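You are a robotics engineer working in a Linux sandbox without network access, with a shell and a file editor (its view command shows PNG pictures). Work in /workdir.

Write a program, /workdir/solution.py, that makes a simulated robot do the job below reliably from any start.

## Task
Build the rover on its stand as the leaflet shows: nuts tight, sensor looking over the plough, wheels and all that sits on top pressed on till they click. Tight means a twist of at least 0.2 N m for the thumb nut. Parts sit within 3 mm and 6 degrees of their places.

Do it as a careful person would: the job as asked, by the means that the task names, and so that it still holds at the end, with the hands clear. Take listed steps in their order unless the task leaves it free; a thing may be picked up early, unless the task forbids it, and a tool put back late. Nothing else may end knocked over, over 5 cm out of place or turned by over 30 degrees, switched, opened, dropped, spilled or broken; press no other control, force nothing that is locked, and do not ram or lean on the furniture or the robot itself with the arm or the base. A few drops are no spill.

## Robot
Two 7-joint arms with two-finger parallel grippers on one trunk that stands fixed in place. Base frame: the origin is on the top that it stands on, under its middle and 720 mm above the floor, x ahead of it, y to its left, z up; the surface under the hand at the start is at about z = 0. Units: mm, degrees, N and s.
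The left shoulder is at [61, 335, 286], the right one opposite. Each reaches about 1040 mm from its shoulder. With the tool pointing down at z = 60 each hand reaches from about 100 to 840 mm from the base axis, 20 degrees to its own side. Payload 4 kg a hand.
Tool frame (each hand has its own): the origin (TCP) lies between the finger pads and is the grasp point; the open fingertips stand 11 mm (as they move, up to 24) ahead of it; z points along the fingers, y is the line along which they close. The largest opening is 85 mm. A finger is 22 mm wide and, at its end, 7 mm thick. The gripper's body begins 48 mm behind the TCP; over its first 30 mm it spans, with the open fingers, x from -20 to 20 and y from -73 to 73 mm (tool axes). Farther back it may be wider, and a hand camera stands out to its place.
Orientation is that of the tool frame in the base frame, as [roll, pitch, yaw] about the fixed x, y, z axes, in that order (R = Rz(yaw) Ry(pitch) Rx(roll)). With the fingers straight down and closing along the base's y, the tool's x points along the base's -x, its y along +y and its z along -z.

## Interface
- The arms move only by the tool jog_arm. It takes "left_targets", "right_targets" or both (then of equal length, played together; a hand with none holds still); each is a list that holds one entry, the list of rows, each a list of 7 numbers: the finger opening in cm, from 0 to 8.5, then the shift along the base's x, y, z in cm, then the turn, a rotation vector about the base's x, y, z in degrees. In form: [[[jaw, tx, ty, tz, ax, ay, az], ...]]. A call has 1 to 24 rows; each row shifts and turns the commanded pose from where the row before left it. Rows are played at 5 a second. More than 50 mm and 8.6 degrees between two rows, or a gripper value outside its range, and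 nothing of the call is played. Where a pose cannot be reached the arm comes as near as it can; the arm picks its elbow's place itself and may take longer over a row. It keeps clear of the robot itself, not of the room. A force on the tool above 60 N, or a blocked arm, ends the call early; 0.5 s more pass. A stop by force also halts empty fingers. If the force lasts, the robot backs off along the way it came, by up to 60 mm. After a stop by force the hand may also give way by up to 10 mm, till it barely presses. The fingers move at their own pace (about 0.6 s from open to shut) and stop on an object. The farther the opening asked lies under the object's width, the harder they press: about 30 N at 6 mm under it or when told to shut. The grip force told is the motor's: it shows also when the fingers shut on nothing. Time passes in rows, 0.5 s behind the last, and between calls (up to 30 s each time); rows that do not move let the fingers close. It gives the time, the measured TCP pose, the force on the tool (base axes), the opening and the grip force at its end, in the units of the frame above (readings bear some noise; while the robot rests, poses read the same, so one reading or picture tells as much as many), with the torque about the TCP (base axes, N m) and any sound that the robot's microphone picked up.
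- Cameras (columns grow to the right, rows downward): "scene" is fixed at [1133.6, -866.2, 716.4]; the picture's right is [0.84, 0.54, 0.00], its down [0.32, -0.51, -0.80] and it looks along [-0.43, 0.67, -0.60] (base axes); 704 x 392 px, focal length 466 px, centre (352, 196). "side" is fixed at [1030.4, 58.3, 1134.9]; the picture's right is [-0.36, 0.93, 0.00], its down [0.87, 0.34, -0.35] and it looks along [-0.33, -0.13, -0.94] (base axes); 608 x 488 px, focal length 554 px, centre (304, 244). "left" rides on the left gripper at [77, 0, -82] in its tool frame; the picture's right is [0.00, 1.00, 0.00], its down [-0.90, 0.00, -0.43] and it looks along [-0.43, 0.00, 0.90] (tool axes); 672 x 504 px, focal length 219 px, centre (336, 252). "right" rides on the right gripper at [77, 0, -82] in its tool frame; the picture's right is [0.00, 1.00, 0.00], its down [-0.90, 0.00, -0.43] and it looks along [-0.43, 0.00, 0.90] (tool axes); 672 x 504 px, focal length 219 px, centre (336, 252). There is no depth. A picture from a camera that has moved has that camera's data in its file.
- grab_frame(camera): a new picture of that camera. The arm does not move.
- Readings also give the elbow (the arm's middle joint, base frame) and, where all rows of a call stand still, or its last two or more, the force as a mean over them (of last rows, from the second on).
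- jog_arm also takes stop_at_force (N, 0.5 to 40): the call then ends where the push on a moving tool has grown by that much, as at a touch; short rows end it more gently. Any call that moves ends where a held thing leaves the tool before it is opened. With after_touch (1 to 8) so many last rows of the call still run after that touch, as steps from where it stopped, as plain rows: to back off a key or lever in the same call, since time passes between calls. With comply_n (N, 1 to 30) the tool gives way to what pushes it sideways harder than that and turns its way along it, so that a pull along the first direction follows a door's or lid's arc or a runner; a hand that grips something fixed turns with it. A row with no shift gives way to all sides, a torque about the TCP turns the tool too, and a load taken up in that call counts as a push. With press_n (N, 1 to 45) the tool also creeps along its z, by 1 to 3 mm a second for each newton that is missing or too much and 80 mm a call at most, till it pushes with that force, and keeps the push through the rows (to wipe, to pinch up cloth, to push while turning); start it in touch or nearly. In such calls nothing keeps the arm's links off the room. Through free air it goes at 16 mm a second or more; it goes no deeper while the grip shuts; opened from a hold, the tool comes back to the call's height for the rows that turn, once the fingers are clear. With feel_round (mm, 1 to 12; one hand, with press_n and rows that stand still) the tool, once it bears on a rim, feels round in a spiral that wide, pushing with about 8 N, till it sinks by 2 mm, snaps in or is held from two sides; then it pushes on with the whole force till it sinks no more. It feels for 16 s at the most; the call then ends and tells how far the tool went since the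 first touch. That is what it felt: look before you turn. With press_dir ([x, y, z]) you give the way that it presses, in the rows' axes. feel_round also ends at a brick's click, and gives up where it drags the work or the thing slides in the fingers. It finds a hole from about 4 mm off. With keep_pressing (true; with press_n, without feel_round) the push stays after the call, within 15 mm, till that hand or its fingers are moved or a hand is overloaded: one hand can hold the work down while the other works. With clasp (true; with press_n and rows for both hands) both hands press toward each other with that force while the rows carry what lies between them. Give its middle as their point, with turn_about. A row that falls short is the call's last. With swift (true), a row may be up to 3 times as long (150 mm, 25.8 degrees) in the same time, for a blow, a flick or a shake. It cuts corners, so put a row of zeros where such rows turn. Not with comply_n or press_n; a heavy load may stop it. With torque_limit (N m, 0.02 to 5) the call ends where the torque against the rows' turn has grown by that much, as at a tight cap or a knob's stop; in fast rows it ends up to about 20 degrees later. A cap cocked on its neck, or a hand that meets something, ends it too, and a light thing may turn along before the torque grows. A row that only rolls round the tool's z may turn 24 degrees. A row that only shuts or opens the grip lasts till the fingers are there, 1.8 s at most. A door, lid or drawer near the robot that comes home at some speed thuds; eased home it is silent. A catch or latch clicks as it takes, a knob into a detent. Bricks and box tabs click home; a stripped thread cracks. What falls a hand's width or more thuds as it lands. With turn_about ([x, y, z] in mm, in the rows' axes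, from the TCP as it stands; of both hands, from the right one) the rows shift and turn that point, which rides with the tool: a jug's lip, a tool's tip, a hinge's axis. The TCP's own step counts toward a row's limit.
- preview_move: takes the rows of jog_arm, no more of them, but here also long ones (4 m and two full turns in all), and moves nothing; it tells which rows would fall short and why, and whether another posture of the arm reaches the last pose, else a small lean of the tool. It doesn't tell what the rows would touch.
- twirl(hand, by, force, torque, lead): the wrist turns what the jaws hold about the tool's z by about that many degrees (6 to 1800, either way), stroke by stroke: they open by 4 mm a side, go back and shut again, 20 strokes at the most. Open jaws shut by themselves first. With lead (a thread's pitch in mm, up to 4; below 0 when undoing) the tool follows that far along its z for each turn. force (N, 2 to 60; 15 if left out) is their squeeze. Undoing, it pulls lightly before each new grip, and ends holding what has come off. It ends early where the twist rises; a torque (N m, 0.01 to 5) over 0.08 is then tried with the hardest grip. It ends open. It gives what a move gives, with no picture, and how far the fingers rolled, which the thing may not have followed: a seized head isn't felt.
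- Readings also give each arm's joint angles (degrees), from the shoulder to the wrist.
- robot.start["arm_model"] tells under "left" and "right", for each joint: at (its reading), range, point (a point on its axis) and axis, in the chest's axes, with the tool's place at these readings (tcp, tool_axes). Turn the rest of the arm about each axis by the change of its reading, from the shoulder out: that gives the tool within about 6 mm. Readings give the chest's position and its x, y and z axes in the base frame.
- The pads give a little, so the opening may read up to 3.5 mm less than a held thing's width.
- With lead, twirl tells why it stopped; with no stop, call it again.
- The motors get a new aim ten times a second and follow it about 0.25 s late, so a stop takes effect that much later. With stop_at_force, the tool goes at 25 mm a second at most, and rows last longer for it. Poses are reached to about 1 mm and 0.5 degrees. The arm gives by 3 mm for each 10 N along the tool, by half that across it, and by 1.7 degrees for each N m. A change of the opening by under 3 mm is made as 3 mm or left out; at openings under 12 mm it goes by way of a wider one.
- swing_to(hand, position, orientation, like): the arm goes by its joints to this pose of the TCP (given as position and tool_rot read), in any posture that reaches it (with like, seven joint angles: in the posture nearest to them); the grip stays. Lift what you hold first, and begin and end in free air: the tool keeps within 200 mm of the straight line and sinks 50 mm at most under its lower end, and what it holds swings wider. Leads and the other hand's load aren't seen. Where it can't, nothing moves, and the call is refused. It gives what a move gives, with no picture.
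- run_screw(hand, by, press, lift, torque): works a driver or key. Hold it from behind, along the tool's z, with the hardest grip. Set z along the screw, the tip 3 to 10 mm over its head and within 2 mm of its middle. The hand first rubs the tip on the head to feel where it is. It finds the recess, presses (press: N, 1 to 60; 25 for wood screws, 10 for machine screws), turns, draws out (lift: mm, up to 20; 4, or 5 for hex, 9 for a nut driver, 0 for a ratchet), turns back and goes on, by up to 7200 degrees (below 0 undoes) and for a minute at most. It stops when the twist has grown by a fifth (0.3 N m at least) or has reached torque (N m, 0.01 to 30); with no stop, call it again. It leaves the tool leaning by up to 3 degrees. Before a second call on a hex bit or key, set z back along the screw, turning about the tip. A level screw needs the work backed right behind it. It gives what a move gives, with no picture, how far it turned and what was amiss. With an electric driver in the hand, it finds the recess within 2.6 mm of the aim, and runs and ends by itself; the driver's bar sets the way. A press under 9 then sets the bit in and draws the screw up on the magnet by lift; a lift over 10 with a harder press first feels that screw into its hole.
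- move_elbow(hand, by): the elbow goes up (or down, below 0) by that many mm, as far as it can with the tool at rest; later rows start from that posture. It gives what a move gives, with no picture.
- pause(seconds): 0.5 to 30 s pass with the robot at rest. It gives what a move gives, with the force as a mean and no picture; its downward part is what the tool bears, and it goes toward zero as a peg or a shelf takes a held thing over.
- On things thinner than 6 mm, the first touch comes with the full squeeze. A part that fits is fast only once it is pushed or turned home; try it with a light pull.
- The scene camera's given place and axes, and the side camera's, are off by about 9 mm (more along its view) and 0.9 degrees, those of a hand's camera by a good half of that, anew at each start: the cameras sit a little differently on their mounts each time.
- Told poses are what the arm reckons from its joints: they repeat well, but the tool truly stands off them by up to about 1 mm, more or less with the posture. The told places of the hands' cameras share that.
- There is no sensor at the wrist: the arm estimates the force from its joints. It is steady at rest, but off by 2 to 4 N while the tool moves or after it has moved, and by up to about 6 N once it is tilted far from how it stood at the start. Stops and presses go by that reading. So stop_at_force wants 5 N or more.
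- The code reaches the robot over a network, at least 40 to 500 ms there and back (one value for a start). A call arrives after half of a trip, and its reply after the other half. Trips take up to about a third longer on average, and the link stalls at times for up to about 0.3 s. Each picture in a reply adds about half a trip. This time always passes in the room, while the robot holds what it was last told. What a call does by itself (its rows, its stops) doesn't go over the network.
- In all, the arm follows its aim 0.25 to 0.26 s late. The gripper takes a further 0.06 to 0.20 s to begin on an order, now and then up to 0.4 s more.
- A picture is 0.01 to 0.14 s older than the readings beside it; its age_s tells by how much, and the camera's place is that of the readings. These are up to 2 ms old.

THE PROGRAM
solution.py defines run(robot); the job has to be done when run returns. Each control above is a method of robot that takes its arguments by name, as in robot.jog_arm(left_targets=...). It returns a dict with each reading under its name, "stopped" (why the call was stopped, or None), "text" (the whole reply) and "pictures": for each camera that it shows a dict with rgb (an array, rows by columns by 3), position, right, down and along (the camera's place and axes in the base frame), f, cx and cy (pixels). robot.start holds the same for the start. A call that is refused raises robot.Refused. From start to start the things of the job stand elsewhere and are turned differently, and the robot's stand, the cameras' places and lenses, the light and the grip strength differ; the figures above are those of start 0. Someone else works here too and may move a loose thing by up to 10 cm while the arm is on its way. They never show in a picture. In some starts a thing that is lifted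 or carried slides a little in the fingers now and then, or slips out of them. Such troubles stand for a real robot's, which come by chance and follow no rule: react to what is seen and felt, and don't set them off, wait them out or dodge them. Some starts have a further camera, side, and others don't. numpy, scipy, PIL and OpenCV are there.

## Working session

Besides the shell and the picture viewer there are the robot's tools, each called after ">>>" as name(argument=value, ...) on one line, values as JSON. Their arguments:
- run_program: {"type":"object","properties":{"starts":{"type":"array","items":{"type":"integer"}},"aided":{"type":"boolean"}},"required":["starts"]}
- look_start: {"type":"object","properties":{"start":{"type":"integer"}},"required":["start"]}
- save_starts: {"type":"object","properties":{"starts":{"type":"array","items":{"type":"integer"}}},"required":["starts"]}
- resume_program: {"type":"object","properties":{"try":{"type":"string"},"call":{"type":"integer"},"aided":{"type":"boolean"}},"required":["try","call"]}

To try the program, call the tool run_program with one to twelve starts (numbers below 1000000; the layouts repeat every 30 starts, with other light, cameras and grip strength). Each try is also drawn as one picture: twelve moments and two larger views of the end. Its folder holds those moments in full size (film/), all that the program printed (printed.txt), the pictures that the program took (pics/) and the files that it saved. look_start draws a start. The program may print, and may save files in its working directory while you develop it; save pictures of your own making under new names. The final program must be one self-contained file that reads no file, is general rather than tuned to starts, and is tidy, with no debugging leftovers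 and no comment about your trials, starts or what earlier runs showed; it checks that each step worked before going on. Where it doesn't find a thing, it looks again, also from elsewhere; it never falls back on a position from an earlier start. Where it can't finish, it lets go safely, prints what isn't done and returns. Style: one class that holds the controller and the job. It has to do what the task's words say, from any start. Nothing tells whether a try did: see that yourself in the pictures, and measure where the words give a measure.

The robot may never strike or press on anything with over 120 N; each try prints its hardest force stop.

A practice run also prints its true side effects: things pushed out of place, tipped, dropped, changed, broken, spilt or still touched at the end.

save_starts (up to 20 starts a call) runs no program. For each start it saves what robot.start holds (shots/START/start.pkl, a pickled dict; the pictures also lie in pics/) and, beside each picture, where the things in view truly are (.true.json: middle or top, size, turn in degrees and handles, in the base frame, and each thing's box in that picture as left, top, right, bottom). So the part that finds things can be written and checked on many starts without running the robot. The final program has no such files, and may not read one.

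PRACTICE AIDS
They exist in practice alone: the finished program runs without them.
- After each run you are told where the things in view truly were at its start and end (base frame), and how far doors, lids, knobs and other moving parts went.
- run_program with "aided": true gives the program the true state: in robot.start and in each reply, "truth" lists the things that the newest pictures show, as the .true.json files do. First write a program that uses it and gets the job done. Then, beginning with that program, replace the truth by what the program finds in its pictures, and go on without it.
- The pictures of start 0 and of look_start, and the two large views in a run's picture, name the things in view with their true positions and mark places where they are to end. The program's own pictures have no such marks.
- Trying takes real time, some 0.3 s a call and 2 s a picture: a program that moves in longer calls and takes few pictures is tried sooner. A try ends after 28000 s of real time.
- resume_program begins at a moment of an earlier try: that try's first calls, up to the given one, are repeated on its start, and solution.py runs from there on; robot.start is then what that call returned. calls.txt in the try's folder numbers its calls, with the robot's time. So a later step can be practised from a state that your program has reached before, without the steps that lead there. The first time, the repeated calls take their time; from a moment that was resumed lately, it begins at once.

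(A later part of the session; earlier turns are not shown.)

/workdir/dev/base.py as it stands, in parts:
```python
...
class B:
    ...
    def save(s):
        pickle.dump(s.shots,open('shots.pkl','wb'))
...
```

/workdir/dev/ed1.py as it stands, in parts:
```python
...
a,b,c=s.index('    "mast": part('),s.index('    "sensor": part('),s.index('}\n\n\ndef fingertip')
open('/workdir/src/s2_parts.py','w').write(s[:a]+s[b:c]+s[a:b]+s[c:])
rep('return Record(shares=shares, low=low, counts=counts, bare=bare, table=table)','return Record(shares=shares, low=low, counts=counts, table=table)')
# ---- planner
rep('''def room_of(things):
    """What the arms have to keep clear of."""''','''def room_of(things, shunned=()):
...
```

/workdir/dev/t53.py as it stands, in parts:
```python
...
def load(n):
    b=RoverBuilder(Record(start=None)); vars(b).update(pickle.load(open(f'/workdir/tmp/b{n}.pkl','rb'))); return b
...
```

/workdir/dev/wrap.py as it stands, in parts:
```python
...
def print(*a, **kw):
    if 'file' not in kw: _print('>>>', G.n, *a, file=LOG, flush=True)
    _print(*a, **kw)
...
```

>>> run_program(starts=[122,123,125,127,128,130,163])

```text
start 122: the program ran to its end; ended at 1582 s after 723 calls; force stops 0; side effects: none; picture: runs/048_start122/film.png
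truly, at the start (base frame, mm): drive motor middle [686.0, -434.0, 16.0], turned -95.0 degrees; drive motor middle [626.0, -429.0, 16.0], turned -95.0 degrees; motor clamp middle [526.0, -543.0, 9.0], turned -87.0 degrees; drive motor middle [746.0, 97.0, 16.0], turned -115.0 degrees; drive motor middle [692.0, 122.0, 16.0], turned -115.0 degrees; motor clamp middle [599.0, 119.0, 9.0], turned 131.0 degrees; rover battery middle [827.0, -147.0, 13.0], turned -180.0 degrees; thumb nut middle [521.0, -315.0, 8.0], turned 17.0 degrees; thumb nut middle [767.0, -36.0, 8.0], turned 68.0 degrees; rover wheel middle [707.0, -323.0, 33.0], turned 74.0 degrees; rover wheel middle [733.0, 15.0, 33.0], turned 90.0 degrees; rover wheel middle [616.0, -297.0, 33.0], turned 74.0 degrees; rover wheel middle [639.0, 15.0, 33.0], turned 90.0 degrees; deck middle [472.0, -412.0, 8.0], turned -171.0 degrees; controller middle [800.0, 315.0, 12.0], turned -23.0 degrees; plough middle [487.0, 52.0, 20.0], turned -98.0 degrees
truly, at the end (base frame, mm): drive motor middle [703.0, -191.0, 42.0], turned 37.0 degrees; drive motor middle [580.0, -191.0, 42.0], turned 99.0 degrees; motor clamp middle [580.0, -150.0, 54.0], turned -90.0 degrees; drive motor middle [704.0, -108.0, 42.0], turned 180.0 degrees; drive motor middle [580.0, -109.0, 42.0], turned -61.0 degrees; motor clamp middle [703.0, -149.0, 54.0], turned 89.0 degrees; rover battery middle [642.0, -150.0, 43.0], turned 90.0 degrees; thumb nut middle [580.0, -150.0, 70.0], turned 22.0 degrees; thumb nut middle [704.0, -150.0, 70.0], turned 70.0 degrees; rover wheel middle [703.0, -224.0, 42.0], turned -180.0 degrees; rover wheel middle [704.0, -75.0, 42.0], turned 180.0 degrees; rover wheel middle [580.0, -224.0, 42.0],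 turned 179.0 degrees; rover wheel middle [580.0, -76.0, 42.0], turned -26.0 degrees; deck middle [642.0, -150.0, 74.0], turned -90.0 degrees; controller middle [642.0, -150.0, 84.0], turned -90.0 degrees; plough middle [752.0, -149.0, 37.0], turned 90.0 degrees
Trying again: the fingers missed the nut.
The rover is built.

start 123: the program ran to its end; ended at 1390 s after 655 calls; force stops 0; side effects: none; picture: runs/048_start123/film.png
truly, at the start (base frame, mm): drive motor middle [814.0, -440.0, 16.0], turned -104.0 degrees; drive motor middle [756.0, -425.0, 16.0], turned -104.0 degrees; motor clamp middle [618.0, -507.0, 9.0], turned 98.0 degrees; drive motor middle [700.0, 57.0, 16.0], turned -84.0 degrees; drive motor middle [640.0, 51.0, 16.0], turned -84.0 degrees; motor clamp middle [782.0, 39.0, 9.0], turned 113.0 degrees; rover battery middle [480.0, -334.0, 13.0], turned -139.0 degrees; thumb nut middle [499.0, -498.0, 8.0], turned 145.0 degrees; thumb nut middle [442.0, -161.0, 8.0], turned -113.0 degrees; rover wheel middle [680.0, -360.0, 33.0], turned 94.0 degrees; rover wheel middle [674.0, -61.0, 33.0], turned 80.0 degrees; rover wheel middle [586.0, -367.0, 33.0], turned 94.0 degrees; rover wheel middle [581.0, -45.0, 33.0], turned 80.0 degrees; deck middle [367.0, -517.0, 8.0], turned -122.0 degrees; controller middle [797.0, -114.0, 12.0], turned -77.0 degrees; plough middle [510.0, 125.0, 21.0], turned 91.0 degrees
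truly, at the end (base frame, mm): drive motor middle [652.0, -241.0, 42.0], turned 0.0 degrees; drive motor middle [528.0, -241.0, 42.0], turned 0.0 degrees; motor clamp middle [529.0, -199.0, 54.0], turned 90.0 degrees; drive motor middle [653.0, -158.0, 42.0], turned 180.0 degrees; drive motor middle [529.0, -158.0, 42.0], turned 110.0 degrees; motor clamp middle [653.0, -200.0, 54.0], turned 90.0 degrees; rover battery middle [591.0, -200.0, 43.0], turned 90.0 degrees; thumb nut middle [653.0, -200.0, 70.0], turned 116.0 degrees; thumb nut middle [529.0, -200.0, 70.0], turned -142.0 degrees; rover wheel middle [652.0, -274.0, 42.0], turned 180.0 degrees; rover wheel middle [529.0, -125.0, 42.0], turned 0.0 degrees; rover wheel middle [528.0, -274.0, 42.0], turned -180.0 degrees; rover wheel middle [653.0, -126.0, 42.0], turned 0.0 degrees; deck middle [591.0, -200.0, 74.0], turned -90.0 degrees; controller middle [591.0, -200.0, 84.0], turned -90.0 degrees; plough middle [701.0, -200.0, 37.0], turned 90.0 degrees
Trying again: the fingers missed the nut.
The rover is built.

start 125: the program ran to its end; ended at 1546 s after 686 calls; force stops 0; side effects: none; picture: runs/048_start125/film.png
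truly, at the start (base frame, mm): drive motor middle [691.0, -414.0, 16.0], turned -94.0 degrees; drive motor middle [631.0, -410.0, 16.0], turned -94.0 degrees; motor clamp middle [518.0, -544.0, 9.0], turned -9.0 degrees; drive motor middle [685.0, 124.0, 16.0], turned -113.0 degrees; drive motor middle [630.0, 148.0, 16.0], turned -113.0 degrees; motor clamp middle [778.0, 231.0, 9.0], turned 132.0 degrees; rover battery middle [764.0, -551.0, 13.0], turned -147.0 degrees; thumb nut middle [620.0, -487.0, 8.0], turned 179.0 degrees; thumb nut middle [655.0, -288.0, 8.0], turned -9.0 degrees; rover wheel middle [868.0, -271.0, 33.0], turned 96.0 degrees; rover wheel middle [718.0, -8.0, 33.0], turned 87.0 degrees; rover wheel middle [774.0, -280.0, 33.0], turned 96.0 degrees; rover wheel middle [625.0, -3.0, 33.0], turned 87.0 degrees; deck middle [405.0, -478.0, 8.0], turned 76.0 degrees; controller middle [691.0, 348.0, 12.0], turned 120.0 degrees; plough middle [520.0, 92.0, 15.0], turned 41.0 degrees
truly, at the end (base frame, mm): drive motor middle [703.0, -192.0, 42.0], turned 85.0 degrees; drive motor middle [579.0, -191.0, 42.0], turned 146.0 degrees; motor clamp middle [579.0, -149.0, 54.0], turned 90.0 degrees; drive motor middle [579.0, -108.0, 42.0], turned 72.0 degrees; drive motor middle [703.0, -109.0, 42.0], turned 98.0 degrees; motor clamp middle [703.0, -151.0, 54.0], turned 89.0 degrees; rover battery middle [641.0, -149.0, 43.0], turned -90.0 degrees; thumb nut middle [703.0, -150.0, 70.0], turned -179.0 degrees; thumb nut middle [579.0, -150.0, 70.0], turned -4.0 degrees; rover wheel middle [703.0, -76.0, 42.0], turned 180.0 degrees; rover wheel middle [579.0, -224.0, 42.0], turned 0.0 degrees; rover wheel middle [702.0, -225.0, 42.0], turned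 0.0 degrees; rover wheel middle [579.0, -76.0, 42.0], turned 180.0 degrees; deck middle [641.0, -150.0, 74.0], turned 90.0 degrees; controller middle [641.0, -150.0, 84.0], turned 89.0 degrees; plough middle [751.0, -150.0, 37.0], turned 90.0 degrees
The rover is built.

start 127: the program ran to its end; ended at 2823 s after 971 calls; force stops 0; side effects: none; picture: runs/048_start127/film.png
truly, at the start (base frame, mm): drive motor middle [719.0, -456.0, 16.0], turned -91.0 degrees; drive motor middle [659.0, -455.0, 16.0], turned -91.0 degrees; motor clamp middle [807.0, -424.0, 9.0], turned -171.0 degrees; drive motor middle [687.0, 99.0, 16.0], turned -91.0 degrees; drive motor middle [627.0, 101.0, 16.0], turned -91.0 degrees; motor clamp middle [539.0, 108.0, 9.0], turned 84.0 degrees; rover battery middle [555.0, -535.0, 13.0], turned -174.0 degrees; thumb nut middle [799.0, -104.0, 8.0], turned 107.0 degrees; thumb nut middle [423.0, -221.0, 8.0], turned -100.0 degrees; rover wheel middle [656.0, -271.0, 33.0], turned 91.0 degrees; rover wheel middle [657.0, 17.0, 33.0], turned 88.0 degrees; rover wheel middle [562.0, -272.0, 33.0], turned 91.0 degrees; rover wheel middle [563.0, 20.0, 33.0], turned 88.0 degrees; deck middle [415.0, -436.0, 8.0], turned -28.0 degrees; controller middle [496.0, 350.0, 12.0], turned 11.0 degrees; plough middle [519.0, -44.0, 17.0], turned 2.0 degrees
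truly, at the end (base frame, mm): drive motor middle [530.0, -193.0, 42.0], turned 99.0 degrees; drive motor middle [653.0, -191.0, 42.0], turned 97.0 degrees; motor clamp middle [653.0, -149.0, 54.0], turned -91.0 degrees; drive motor middle [653.0, -108.0, 42.0], turned -65.0 degrees; drive motor middle [529.0, -109.0, 42.0], turned -64.0 degrees; motor clamp middle [529.0, -151.0, 54.0], turned -90.0 degrees; rover battery middle [591.0, -151.0, 43.0], turned -90.0 degrees; thumb nut middle [653.0, -150.0, 70.0], turned 147.0 degrees; thumb nut middle [529.0, -150.0, 70.0], turned -103.0 degrees; rover wheel middle [653.0, -224.0, 42.0], turned 178.0 degrees; rover wheel middle [652.0, -76.0, 42.0], turned -179.0 degrees; rover wheel middle [530.0, -225.0, 42.0], turned 179.0 degrees; rover wheel middle [529.0, -77.0, 42.0], turned 0.0 degrees; deck middle [591.0, -150.0, 74.0], turned 91.0 degrees; controller middle [591.0, -150.0, 84.0], turned 91.0 degrees; plough middle [701.0, -149.0, 37.0], turned 90.0 degrees
Trying again: the right hand felt something in its way.
Trying again: the nut slipped out of the fingers.
Trying again: the nut isn't where it was.
Trying again: the nut slipped out of the fingers.
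Trying again: the fingers missed the nut.
Trying again: the wheel isn't where it was.
Trying again: the left hand felt something in its way.
Trying again: the wheel isn't where it was.
Trying again: the deck slipped out of the fingers.
The rover is built.

start 128: the program ran to its end; ended at 1609 s after 720 calls; force stops 0; side effects: none; picture: runs/048_start128/film.png
truly, at the start (base frame, mm): drive motor middle [679.0, -452.0, 16.0], turned -82.0 degrees; drive motor middle [619.0, -459.0, 16.0], turned -82.0 degrees; motor clamp middle [508.0, -493.0, 9.0], turned -91.0 degrees; drive motor middle [615.0, 122.0, 16.0], turned -119.0 degrees; drive motor middle [563.0, 151.0, 16.0], turned -119.0 degrees; motor clamp middle [725.0, 328.0, 9.0], turned -92.0 degrees; rover battery middle [326.0, -479.0, 13.0], turned 119.0 degrees; thumb nut middle [764.0, -553.0, 8.0], turned 52.0 degrees; thumb nut middle [438.0, -250.0, 8.0], turned 94.0 degrees; rover wheel middle [573.0, -316.0, 33.0], turned 96.0 degrees; rover wheel middle [726.0, 29.0, 33.0], turned 111.0 degrees; rover wheel middle [479.0, -327.0, 33.0], turned 96.0 degrees; rover wheel middle [638.0, -4.0, 33.0], turned 111.0 degrees; deck middle [758.0, -301.0, 8.0], turned 95.0 degrees; controller middle [709.0, 212.0, 12.0], turned 53.0 degrees; plough middle [427.0, 50.0, 20.0], turned -100.0 degrees
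truly, at the end (base frame, mm): drive motor middle [653.0, -192.0, 42.0], turned -105.0 degrees; drive motor middle [529.0, -190.0, 42.0], turned -86.0 degrees; motor clamp middle [530.0, -150.0, 54.0], turned -91.0 degrees; drive motor middle [530.0, -108.0, 42.0], turned 92.0 degrees; drive motor middle [654.0, -109.0, 42.0], turned 80.0 degrees; motor clamp middle [653.0, -151.0, 54.0], turned -90.0 degrees; rover battery middle [591.0, -150.0, 43.0], turned 89.0 degrees; thumb nut middle [653.0, -151.0, 70.0], turned 81.0 degrees; thumb nut middle [529.0, -149.0, 70.0], turned 91.0 degrees; rover wheel middle [652.0, -225.0, 42.0], turned -6.0 degrees; rover wheel middle [654.0, -77.0, 42.0], turned 180.0 degrees; rover wheel middle [529.0, -223.0, 42.0], turned -180.0 degrees; rover wheel middle [531.0, -75.0, 42.0], turned 175.0 degrees; deck middle [591.0, -150.0, 74.0], turned 89.0 degrees; controller middle [591.0, -150.0, 84.0], turned -91.0 degrees; plough middle [701.0, -152.0, 37.0], turned 89.0 degrees
Trying again: the fingers missed the deck.
The rover is built.

start 130: the program ran to its end; ended at 1609 s after 676 calls; force stops 0; side effects: none; picture: runs/048_start130/film.png
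truly, at the start (base frame, mm): drive motor middle [729.0, -441.0, 16.0], turned -82.0 degrees; drive motor middle [670.0, -449.0, 16.0], turned -82.0 degrees; motor clamp middle [558.0, -407.0, 9.0], turned -56.0 degrees; drive motor middle [735.0, 125.0, 16.0], turned -75.0 degrees; drive motor middle [677.0, 110.0, 16.0], turned -75.0 degrees; motor clamp middle [895.0, -141.0, 9.0], turned -95.0 degrees; rover battery middle [816.0, -270.0, 13.0], turned -72.0 degrees; thumb nut middle [486.0, -378.0, 8.0], turned -64.0 degrees; thumb nut middle [464.0, -219.0, 8.0], turned -162.0 degrees; rover wheel middle [657.0, -280.0, 33.0], turned 78.0 degrees; rover wheel middle [690.0, 0.0, 33.0], turned 91.0 degrees; rover wheel middle [565.0, -260.0, 33.0], turned 78.0 degrees; rover wheel middle [596.0, -1.0, 33.0], turned 91.0 degrees; deck middle [445.0, -485.0, 8.0], turned 123.0 degrees; controller middle [814.0, 164.0, 12.0], turned -87.0 degrees; plough middle [467.0, 99.0, 17.0], turned -85.0 degrees
truly, at the end (base frame, mm): drive motor middle [703.0, -191.0, 42.0], turned -114.0 degrees; drive motor middle [579.0, -191.0, 42.0], turned 138.0 degrees; motor clamp middle [579.0, -150.0, 54.0], turned -90.0 degrees; drive motor middle [703.0, -109.0, 42.0], turned 79.0 degrees; drive motor middle [580.0, -108.0, 42.0], turned 34.0 degrees; motor clamp middle [703.0, -150.0, 54.0], turned -90.0 degrees; rover battery middle [641.0, -150.0, 43.0], turned -90.0 degrees; thumb nut middle [579.0, -149.0, 70.0], turned -58.0 degrees; thumb nut middle [703.0, -150.0, 70.0], turned -162.0 degrees; rover wheel middle [702.0, -224.0, 42.0], turned 179.0 degrees; rover wheel middle [703.0, -76.0, 42.0], turned 180.0 degrees; rover wheel middle [579.0, -224.0, 42.0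], turned 180.0 degrees; rover wheel middle [580.0, -76.0, 42.0], turned 0.0 degrees; deck middle [641.0, -150.0, 74.0], turned 90.0 degrees; controller middle [641.0, -150.0, 84.0], turned -90.0 degrees; plough middle [751.0, -150.0, 37.0], turned 90.0 degrees
The rover is built.

start 163: the program ran to its end; ended at 1637 s after 756 calls; force stops 0; side effects: none; picture: runs/048_start163/film.png
truly, at the start (base frame, mm): drive motor middle [742.0, -424.0, 16.0], turned -81.0 degrees; drive motor middle [683.0, -433.0, 16.0], turned -81.0 degrees; motor clamp middle [612.0, -429.0, 9.0], turned -82.0 degrees; drive motor middle [779.0, 102.0, 16.0], turned -82.0 degrees; drive motor middle [720.0, 93.0, 16.0], turned -82.0 degrees; motor clamp middle [783.0, 275.0, 9.0], turned -59.0 degrees; rover battery middle [824.0, -334.0, 13.0], turned -71.0 degrees; thumb nut middle [662.0, -591.0, 8.0], turned 41.0 degrees; thumb nut middle [595.0, 260.0, 8.0], turned 95.0 degrees; rover wheel middle [705.0, -318.0, 33.0], turned 67.0 degrees; rover wheel middle [733.0, 15.0, 33.0], turned 90.0 degrees; rover wheel middle [619.0, -282.0, 33.0], turned 67.0 degrees; rover wheel middle [639.0, 15.0, 33.0], turned 90.0 degrees; deck middle [508.0, -505.0, 8.0], turned -60.0 degrees; controller middle [759.0, -57.0, 12.0], turned -97.0 degrees; plough middle [536.0, 45.0, 17.0], turned 65.0 degrees
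truly, at the end (base frame, mm): drive motor middle [578.0, -191.0, 42.0], turned 109.0 degrees; drive motor middle [703.0, -192.0, 42.0], turned 130.0 degrees; motor clamp middle [579.0, -150.0, 54.0], turned -90.0 degrees; drive motor middle [703.0, -109.0, 42.0], turned 180.0 degrees; drive motor middle [579.0, -109.0, 42.0], turned 66.0 degrees; motor clamp middle [703.0, -151.0, 54.0], turned -90.0 degrees; rover battery middle [640.0, -150.0, 43.0], turned -90.0 degrees; thumb nut middle [703.0, -150.0, 70.0], turned 42.0 degrees; thumb nut middle [579.0, -150.0, 70.0], turned -20.0 degrees; rover wheel middle [702.0, -225.0, 42.0], turned 0.0 degrees; rover wheel middle [579.0, -76.0, 42.0], turned 180.0 degrees; rover wheel middle [578.0, -224.0, 42.0], turned -1.0 degrees; rover wheel middle [703.0, -76.0, 42.0], turned 0.0 degrees; deck middle [641.0, -150.0, 74.0], turned -90.0 degrees; controller middle [641.0, -150.0, 84.0], turned -90.0 degrees; plough middle [751.0, -150.0, 37.0], turned 90.0 degrees
Trying again: the controller isn't where it was.
The rover is built.
```

```bash
cd /workdir/dev && python t39.py '048*'; cat t39.py; cat ../runs/048_start127/printed.txt
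```

```text
from L import *
ims=[]
for d in sorted(glob.glob('/workdir/runs/'+sys.argv[1])):
    F=sorted(glob.glob(d+'/pics/*.png'),key=lambda f:int(os.path.basename(f).split('_')[0]))
    best=None
    for f in F[-4:]:
        p=json.load(open(f[:-4]+'.json')); s=-p['along'][0]
        if best is None or s>best[0]: best=(s,f)
    im=gam(np.array(Image.open(best[1]).convert('RGB')),.8)[40:400,96:576].copy(); im=cv2.resize(im,(400,300),interpolation=cv2.INTER_AREA); cv2.putText(im,d.split('start')[1],(5,25),0,.8,(255,0,0),2); ims.append(im)
ims+=[ims[0]*0]*(-len(ims)%4)
Image.fromarray(np.vstack([np.hstack(ims[i:i+4]) for i in range(0,len(ims),4)])).save('/workdir/tmp/a.jpg',quality=90)
Trying again: the right hand felt something in its way.
Trying again: the nut slipped out of the fingers.
Trying again: the nut isn't where it was.
Trying again: the nut slipped out of the fingers.
Trying again: the fingers missed the nut.
Trying again: the wheel isn't where it was.
Trying again: the left hand felt something in its way.
Trying again: the wheel isn't where it was.
Trying again: the deck slipped out of the fingers.
The rover is built.
```

View /workdir/tmp/a.jpg

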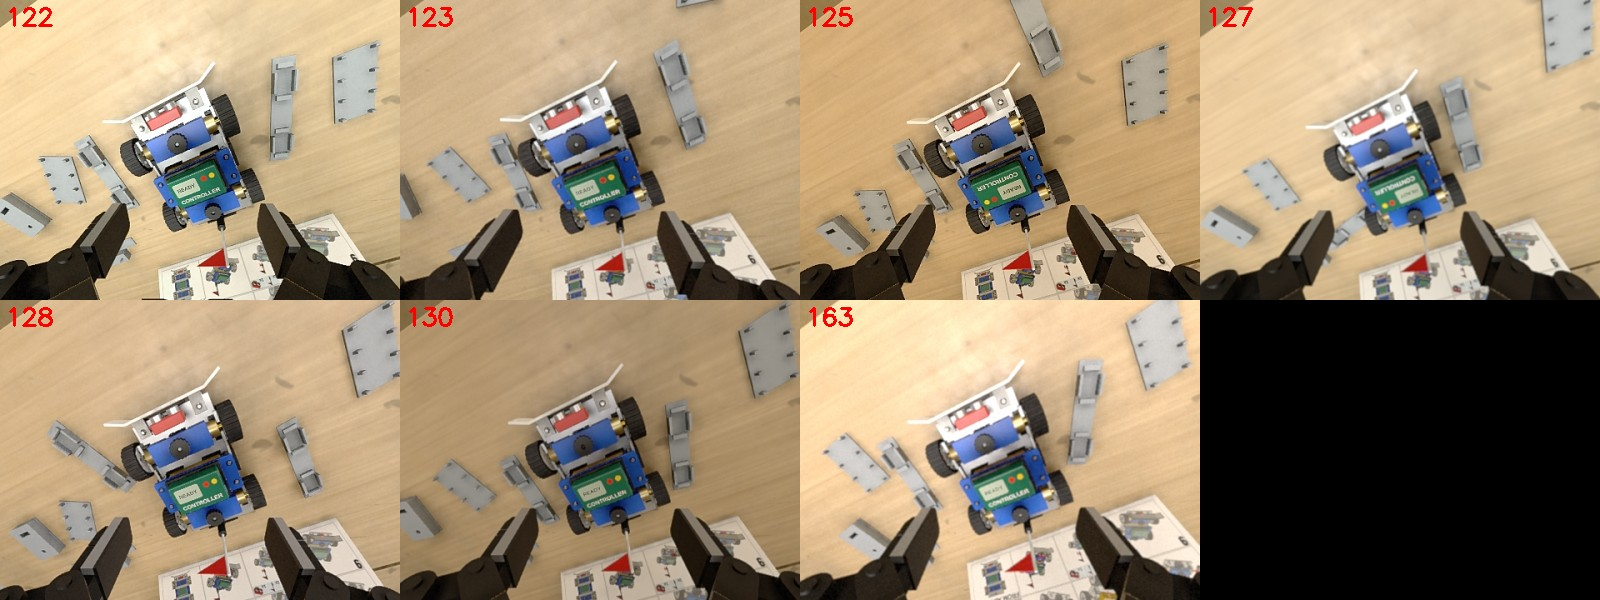

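View /workdir/runs/048_start127/film.png

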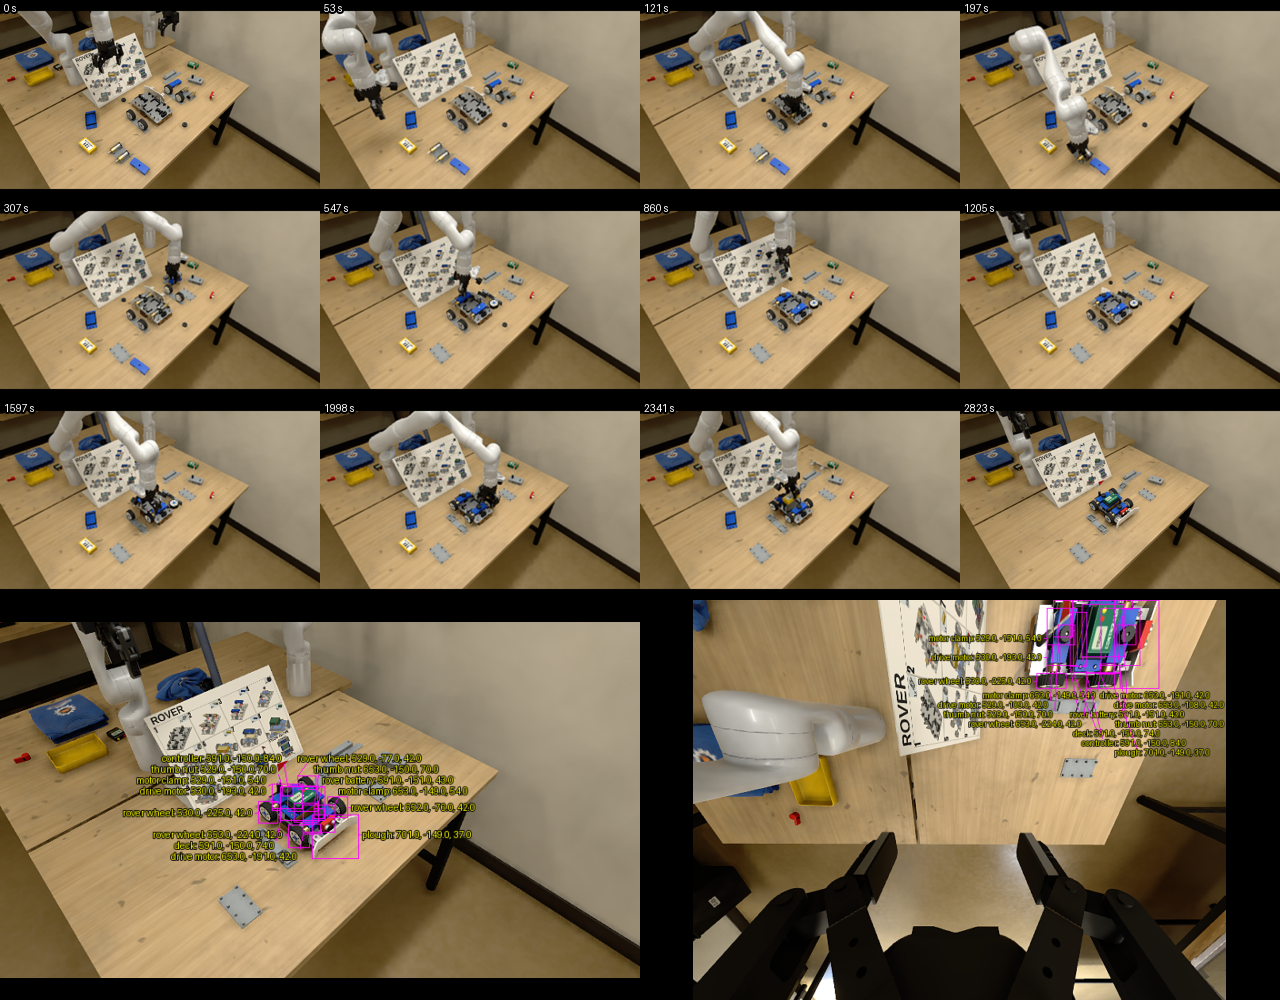

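```bash
cd /workdir && ls runs/048_start127 runs/048_start127/film; ls runs/048_start127/pics/*.png | wc -l; cat dev/t50.py; head -5 runs/048_start127/calls.txt; grep -n -i "stop\|left the\|thud" runs/048_start127/calls.txt | head -60
```

```text
runs/048_start127:
calls.txt
film
film.png
pics
printed.txt
solution.py

runs/048_start127/film:
00_0s.png
01_53s.png
02_121s.png
03_197s.png
04_307s.png
05_547s.png
06_860s.png
07_1205s.png
08_1597s.png
09_1998s.png
10_2341s.png
11_2823s.png
164
from L import *
d='/workdir/runs/'+sys.argv[1]
F=sorted(glob.glob(d+'/pics/*.png'),key=lambda f:int(os.path.basename(f).split('_')[0]))
a,b=int(sys.argv[2]),int(sys.argv[3])
W=int(sys.argv[4]) if len(sys.argv)>4 else 200
ims=[]
for f in F[a:b]:
    im=gam(np.array(Image.open(f).convert('RGB')),.8); im=cv2.resize(im,(W,W*3//4),interpolation=cv2.INTER_AREA); cv2.putText(im,os.path.basename(f)[:-4],(3,14),0,.45,(255,0,0),1); ims.append(im)
n=1800//W
ims+=[ims[0]*0]*(-len(ims)%n)
Image.fromarray(np.vstack([np.hstack(ims[i:i+n]) for i in range(0,len(ims),n)])).save('/workdir/tmp/a.jpg',quality=88)
print(len(F))
1 5.5 s swing_to
2 8.4 s swing_to
3 8.9 s grab_frame
4 12.7 s swing_to
5 13.2 s grab_frame
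```

```bash
cd /workdir && python -c "
from PIL import Image
import glob
F=sorted(glob.glob('runs/048_start127/film/*.png'))
ims=[Image.open(F[i]).convert('RGB') for i in (0,4,5,7,9,11)]
print(ims[0].size)
W,H=ims[0].size
box=(int(W*.36),int(H*.25),int(W*.75),int(H*.72))
ims=[i.crop(box).resize((720,480),Image.LANCZOS) for i in ims]
o=Image.new('RGB',(1440,1440))
for k,i in enumerate(ims): o.paste(i,((k%2)*720,(k//2)*480))
o.save('tmp/a.jpg',quality=90)
"
```

```text
(640, 400)
```

View /workdir/tmp/a.jpg

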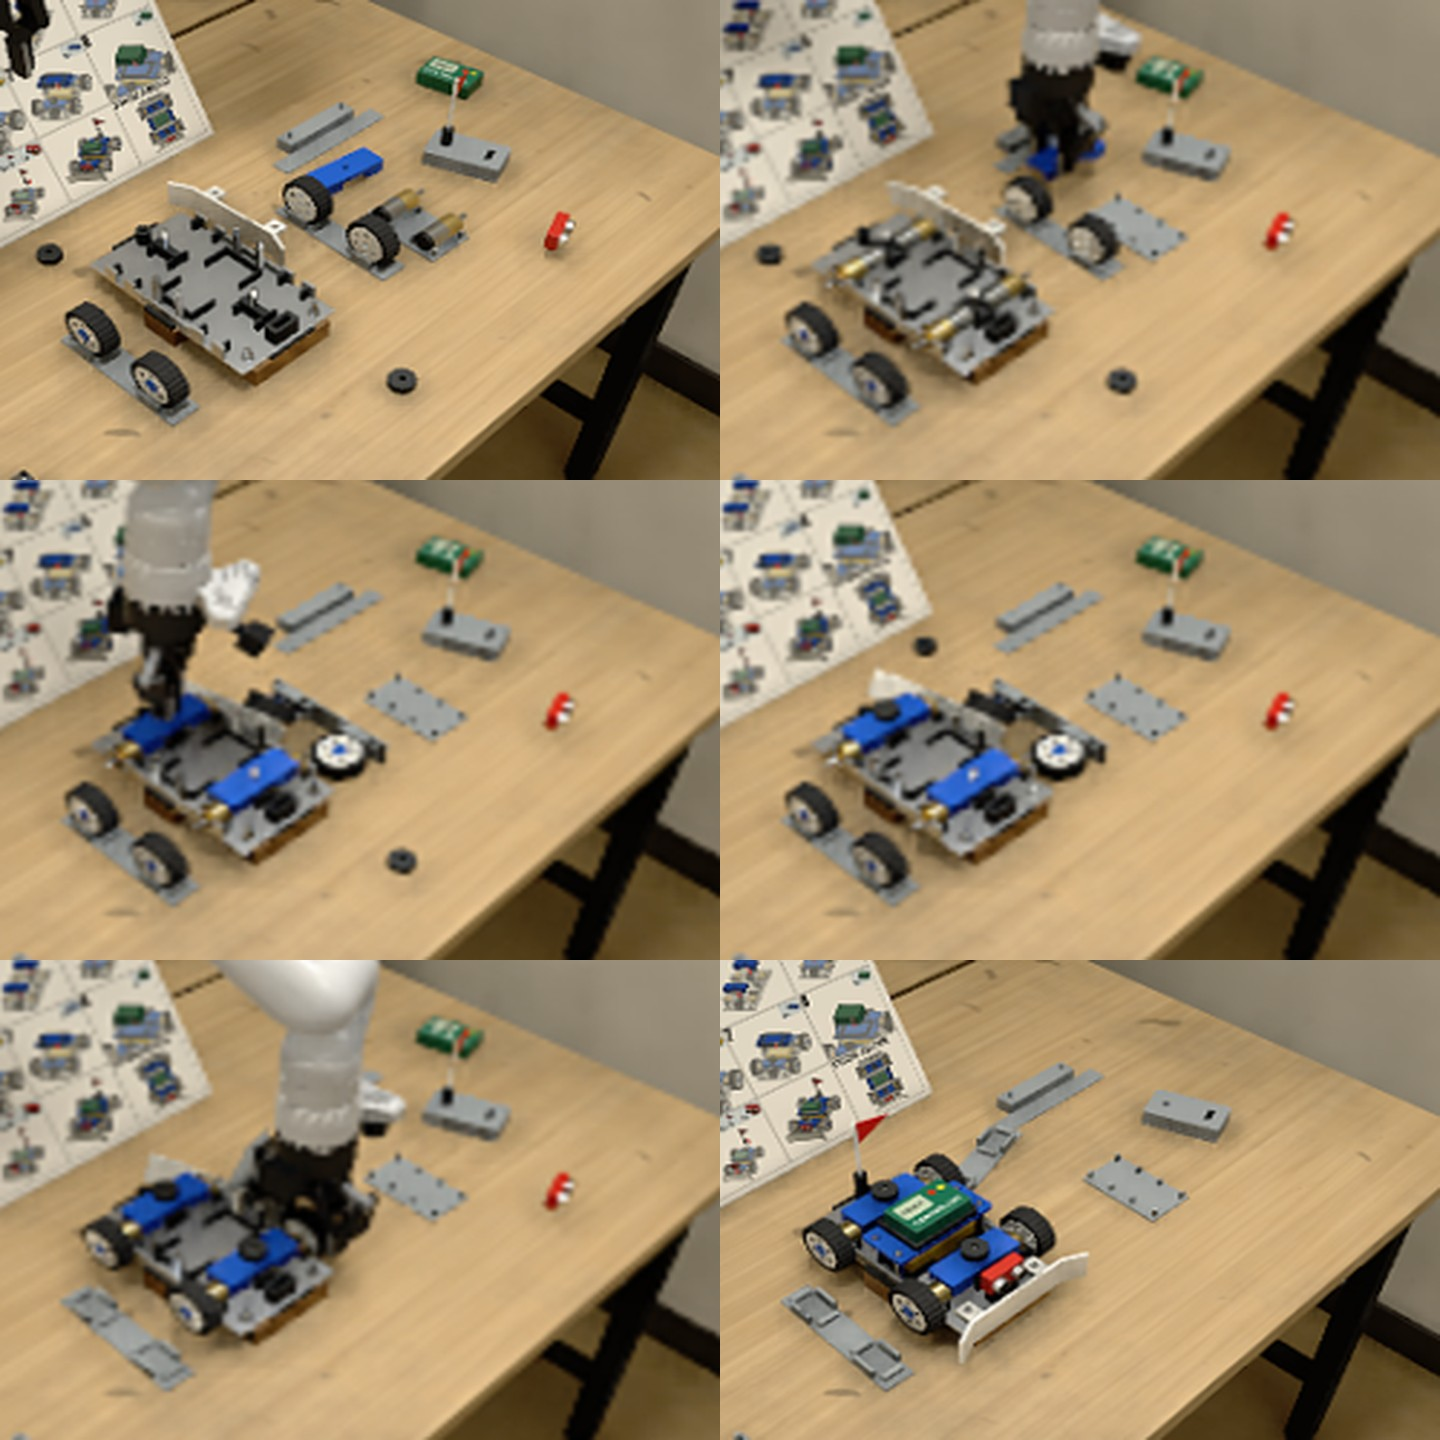

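```bash
cd /workdir && awk '$2>270 && $2<460' runs/048_start127/calls.txt | tr '\n' ';'; echo; python - <<'E'
import glob,os,json
F=sorted(glob.glob('runs/048_start127/pics/*.png'),key=lambda f:int(os.path.basename(f).split('_')[0]))
for i,f in enumerate(F[:60]):
    p=json.load(open(f[:-4]+'.json'))
    print(i,os.path.basename(f),p.get('time_s'),[round(x) for x in p['position']], end=' | ')
print(p.keys())
E
```

```text
128 273.9 s jog_arm;129 274.4 s grab_frame;130 276.7 s jog_arm;131 278.8 s jog_arm;132 280.4 s jog_arm;133 281.0 s grab_frame;134 286.7 s swing_to;135 291.0 s swing_to;136 292.1 s jog_arm;137 292.6 s grab_frame;138 294.6 s jog_arm;139 298.5 s jog_arm;140 299.6 s jog_arm;141 300.7 s jog_arm;142 302.0 s jog_arm;143 303.7 s jog_arm;144 304.9 s jog_arm;145 306.7 s jog_arm;146 308.2 s jog_arm;147 309.5 s jog_arm;148 312.1 s swing_to;149 312.6 s grab_frame;150 314.2 s jog_arm;151 316.8 s jog_arm;152 318.9 s jog_arm;153 321.1 s jog_arm;154 333.1 s swing_to;155 333.6 s grab_frame;156 338.2 s jog_arm;157 340.2 s jog_arm;158 341.7 s jog_arm;159 343.1 s jog_arm;160 345.3 s jog_arm;161 347.0 s jog_arm;162 348.6 s jog_arm;163 361.2 s swing_to;164 361.7 s grab_frame;165 367.1 s swing_to;166 367.5 s grab_frame;167 372.9 s swing_to;168 373.4 s grab_frame;169 379.1 s swing_to;170 379.5 s grab_frame;171 420.7 s swing_to;172 421.9 s jog_arm;173 422.3 s grab_frame;174 424.3 s jog_arm;175 428.3 s jog_arm;176 429.4 s jog_arm;177 430.6 s jog_arm;178 431.7 s jog_arm;179 433.4 s jog_arm;180 434.5 s jog_arm;181 436.3 s jog_arm;182 437.6 s jog_arm;183 438.8 s jog_arm;184 441.0 s swing_to;185 441.4 s grab_frame;186 443.0 s jog_arm;187 445.7 s jog_arm;188 446.2 s grab_frame;189 447.7 s jog_arm;190 448.9 s jog_arm;191 450.1 s jog_arm;192 454.9 s jog_arm;193 455.5 s grab_frame;194 457.3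 s jog_arm;195 459.5 s jog_arm;
0 000_scene.png None [1153, -648, 826] | 1 000_left.png None [362, 136, 401] | 2 000_right.png None [388, -280, 384] | 3 000_side.png None [872, -157, 1146] | 4 004_left.png None [397, 201, 312] | 5 007_left.png None [511, -42, 322] | 6 009_left.png None [635, -191, 314] | 7 012_left.png None [765, -24, 322] | 8 014_left.png None [716, 174, 323] | 9 017_left.png None [507, 175, 313] | 10 021_right.png None [511, -263, 322] | 11 023_right.png None [661, -95, 302] | 12 026_right.png None [795, -268, 302] | 13 029_right.png None [716, -479, 323] | 14 032_right.png None [507, -480, 312] | 15 036_right.png None [662, -366, 190] | 16 051_right.png None [654, -104, 232] | 17 055_right.png None [654, -103, 163] | 18 061_right.png None [653, -102, 141] | 19 065_right.png None [653, -103, 216] | 20 071_left.png None [626, 15, 189] | 21 085_left.png None [529, -194, 232] | 22 089_left.png None [528, -194, 163] | 23 095_left.png None [528, -194, 141] | 24 099_left.png None [528, -194, 214] | 25 104_right.png None [721, -368, 190] | 26 118_right.png None [530, -104, 232] | 27 121_right.png None [528, -103, 164] | 28 127_right.png None [530, -102, 140] | 29 132_right.png None [529, -103, 214] | 30 136_left.png None [686, 48, 204] | 31 150_left.png None [651, -172, 246] | 32 153_left.png None [650, -173, 176] | 33 157_left.png None [653, -174, 156] | 34 161_left.png None [653, -158, 226] | 35 166_right.png None [546, 162, 186] | 36 179_right.png None [530, -94, 220] | 37 186_right.png None [424, -40, 202] | 38 196_right.png None [317, 85, 232] | 39 198_right.png None [484, 122, 222] | 40 200_right.png None [536, -42, 222] | 41 202_right.png None [377, -108, 222] | 42 206_right.png None [421, 110, 185] | 43 218_right.png None [529, -50, 221] | 44 222_right.png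 None [530, -50, 182] | 45 227_right.png None [529, -49, 156] | 46 231_right.png None [529, -48, 230] | 47 235_right.png None [826, -418, 202] | 48 246_right.png None [654, -114, 237] | 49 250_right.png None [653, -115, 199] | 50 255_right.png None [653, -116, 174] | 51 259_right.png None [653, -133, 247] | 52 262_right.png None [502, -220, 185] | 53 274_right.png None [597, -110, 230] | 54 277_right.png None [602, -106, 186] | 55 284_right.png None [602, -106, 174] | 56 308_right.png None [603, -169, 251] | 57 312_right.png None [804, -101, 207] | 58 324_right.png None [412, 44, 226] | 59 331_right.png None [320, 84, 232] | dict_keys(['position', 'right', 'down', 'along', 'f', 'cx', 'cy', 'age_s'])
```

```bash
cd /workdir/dev && python t50.py 048_start127 28 52 300
```

```text
164
```

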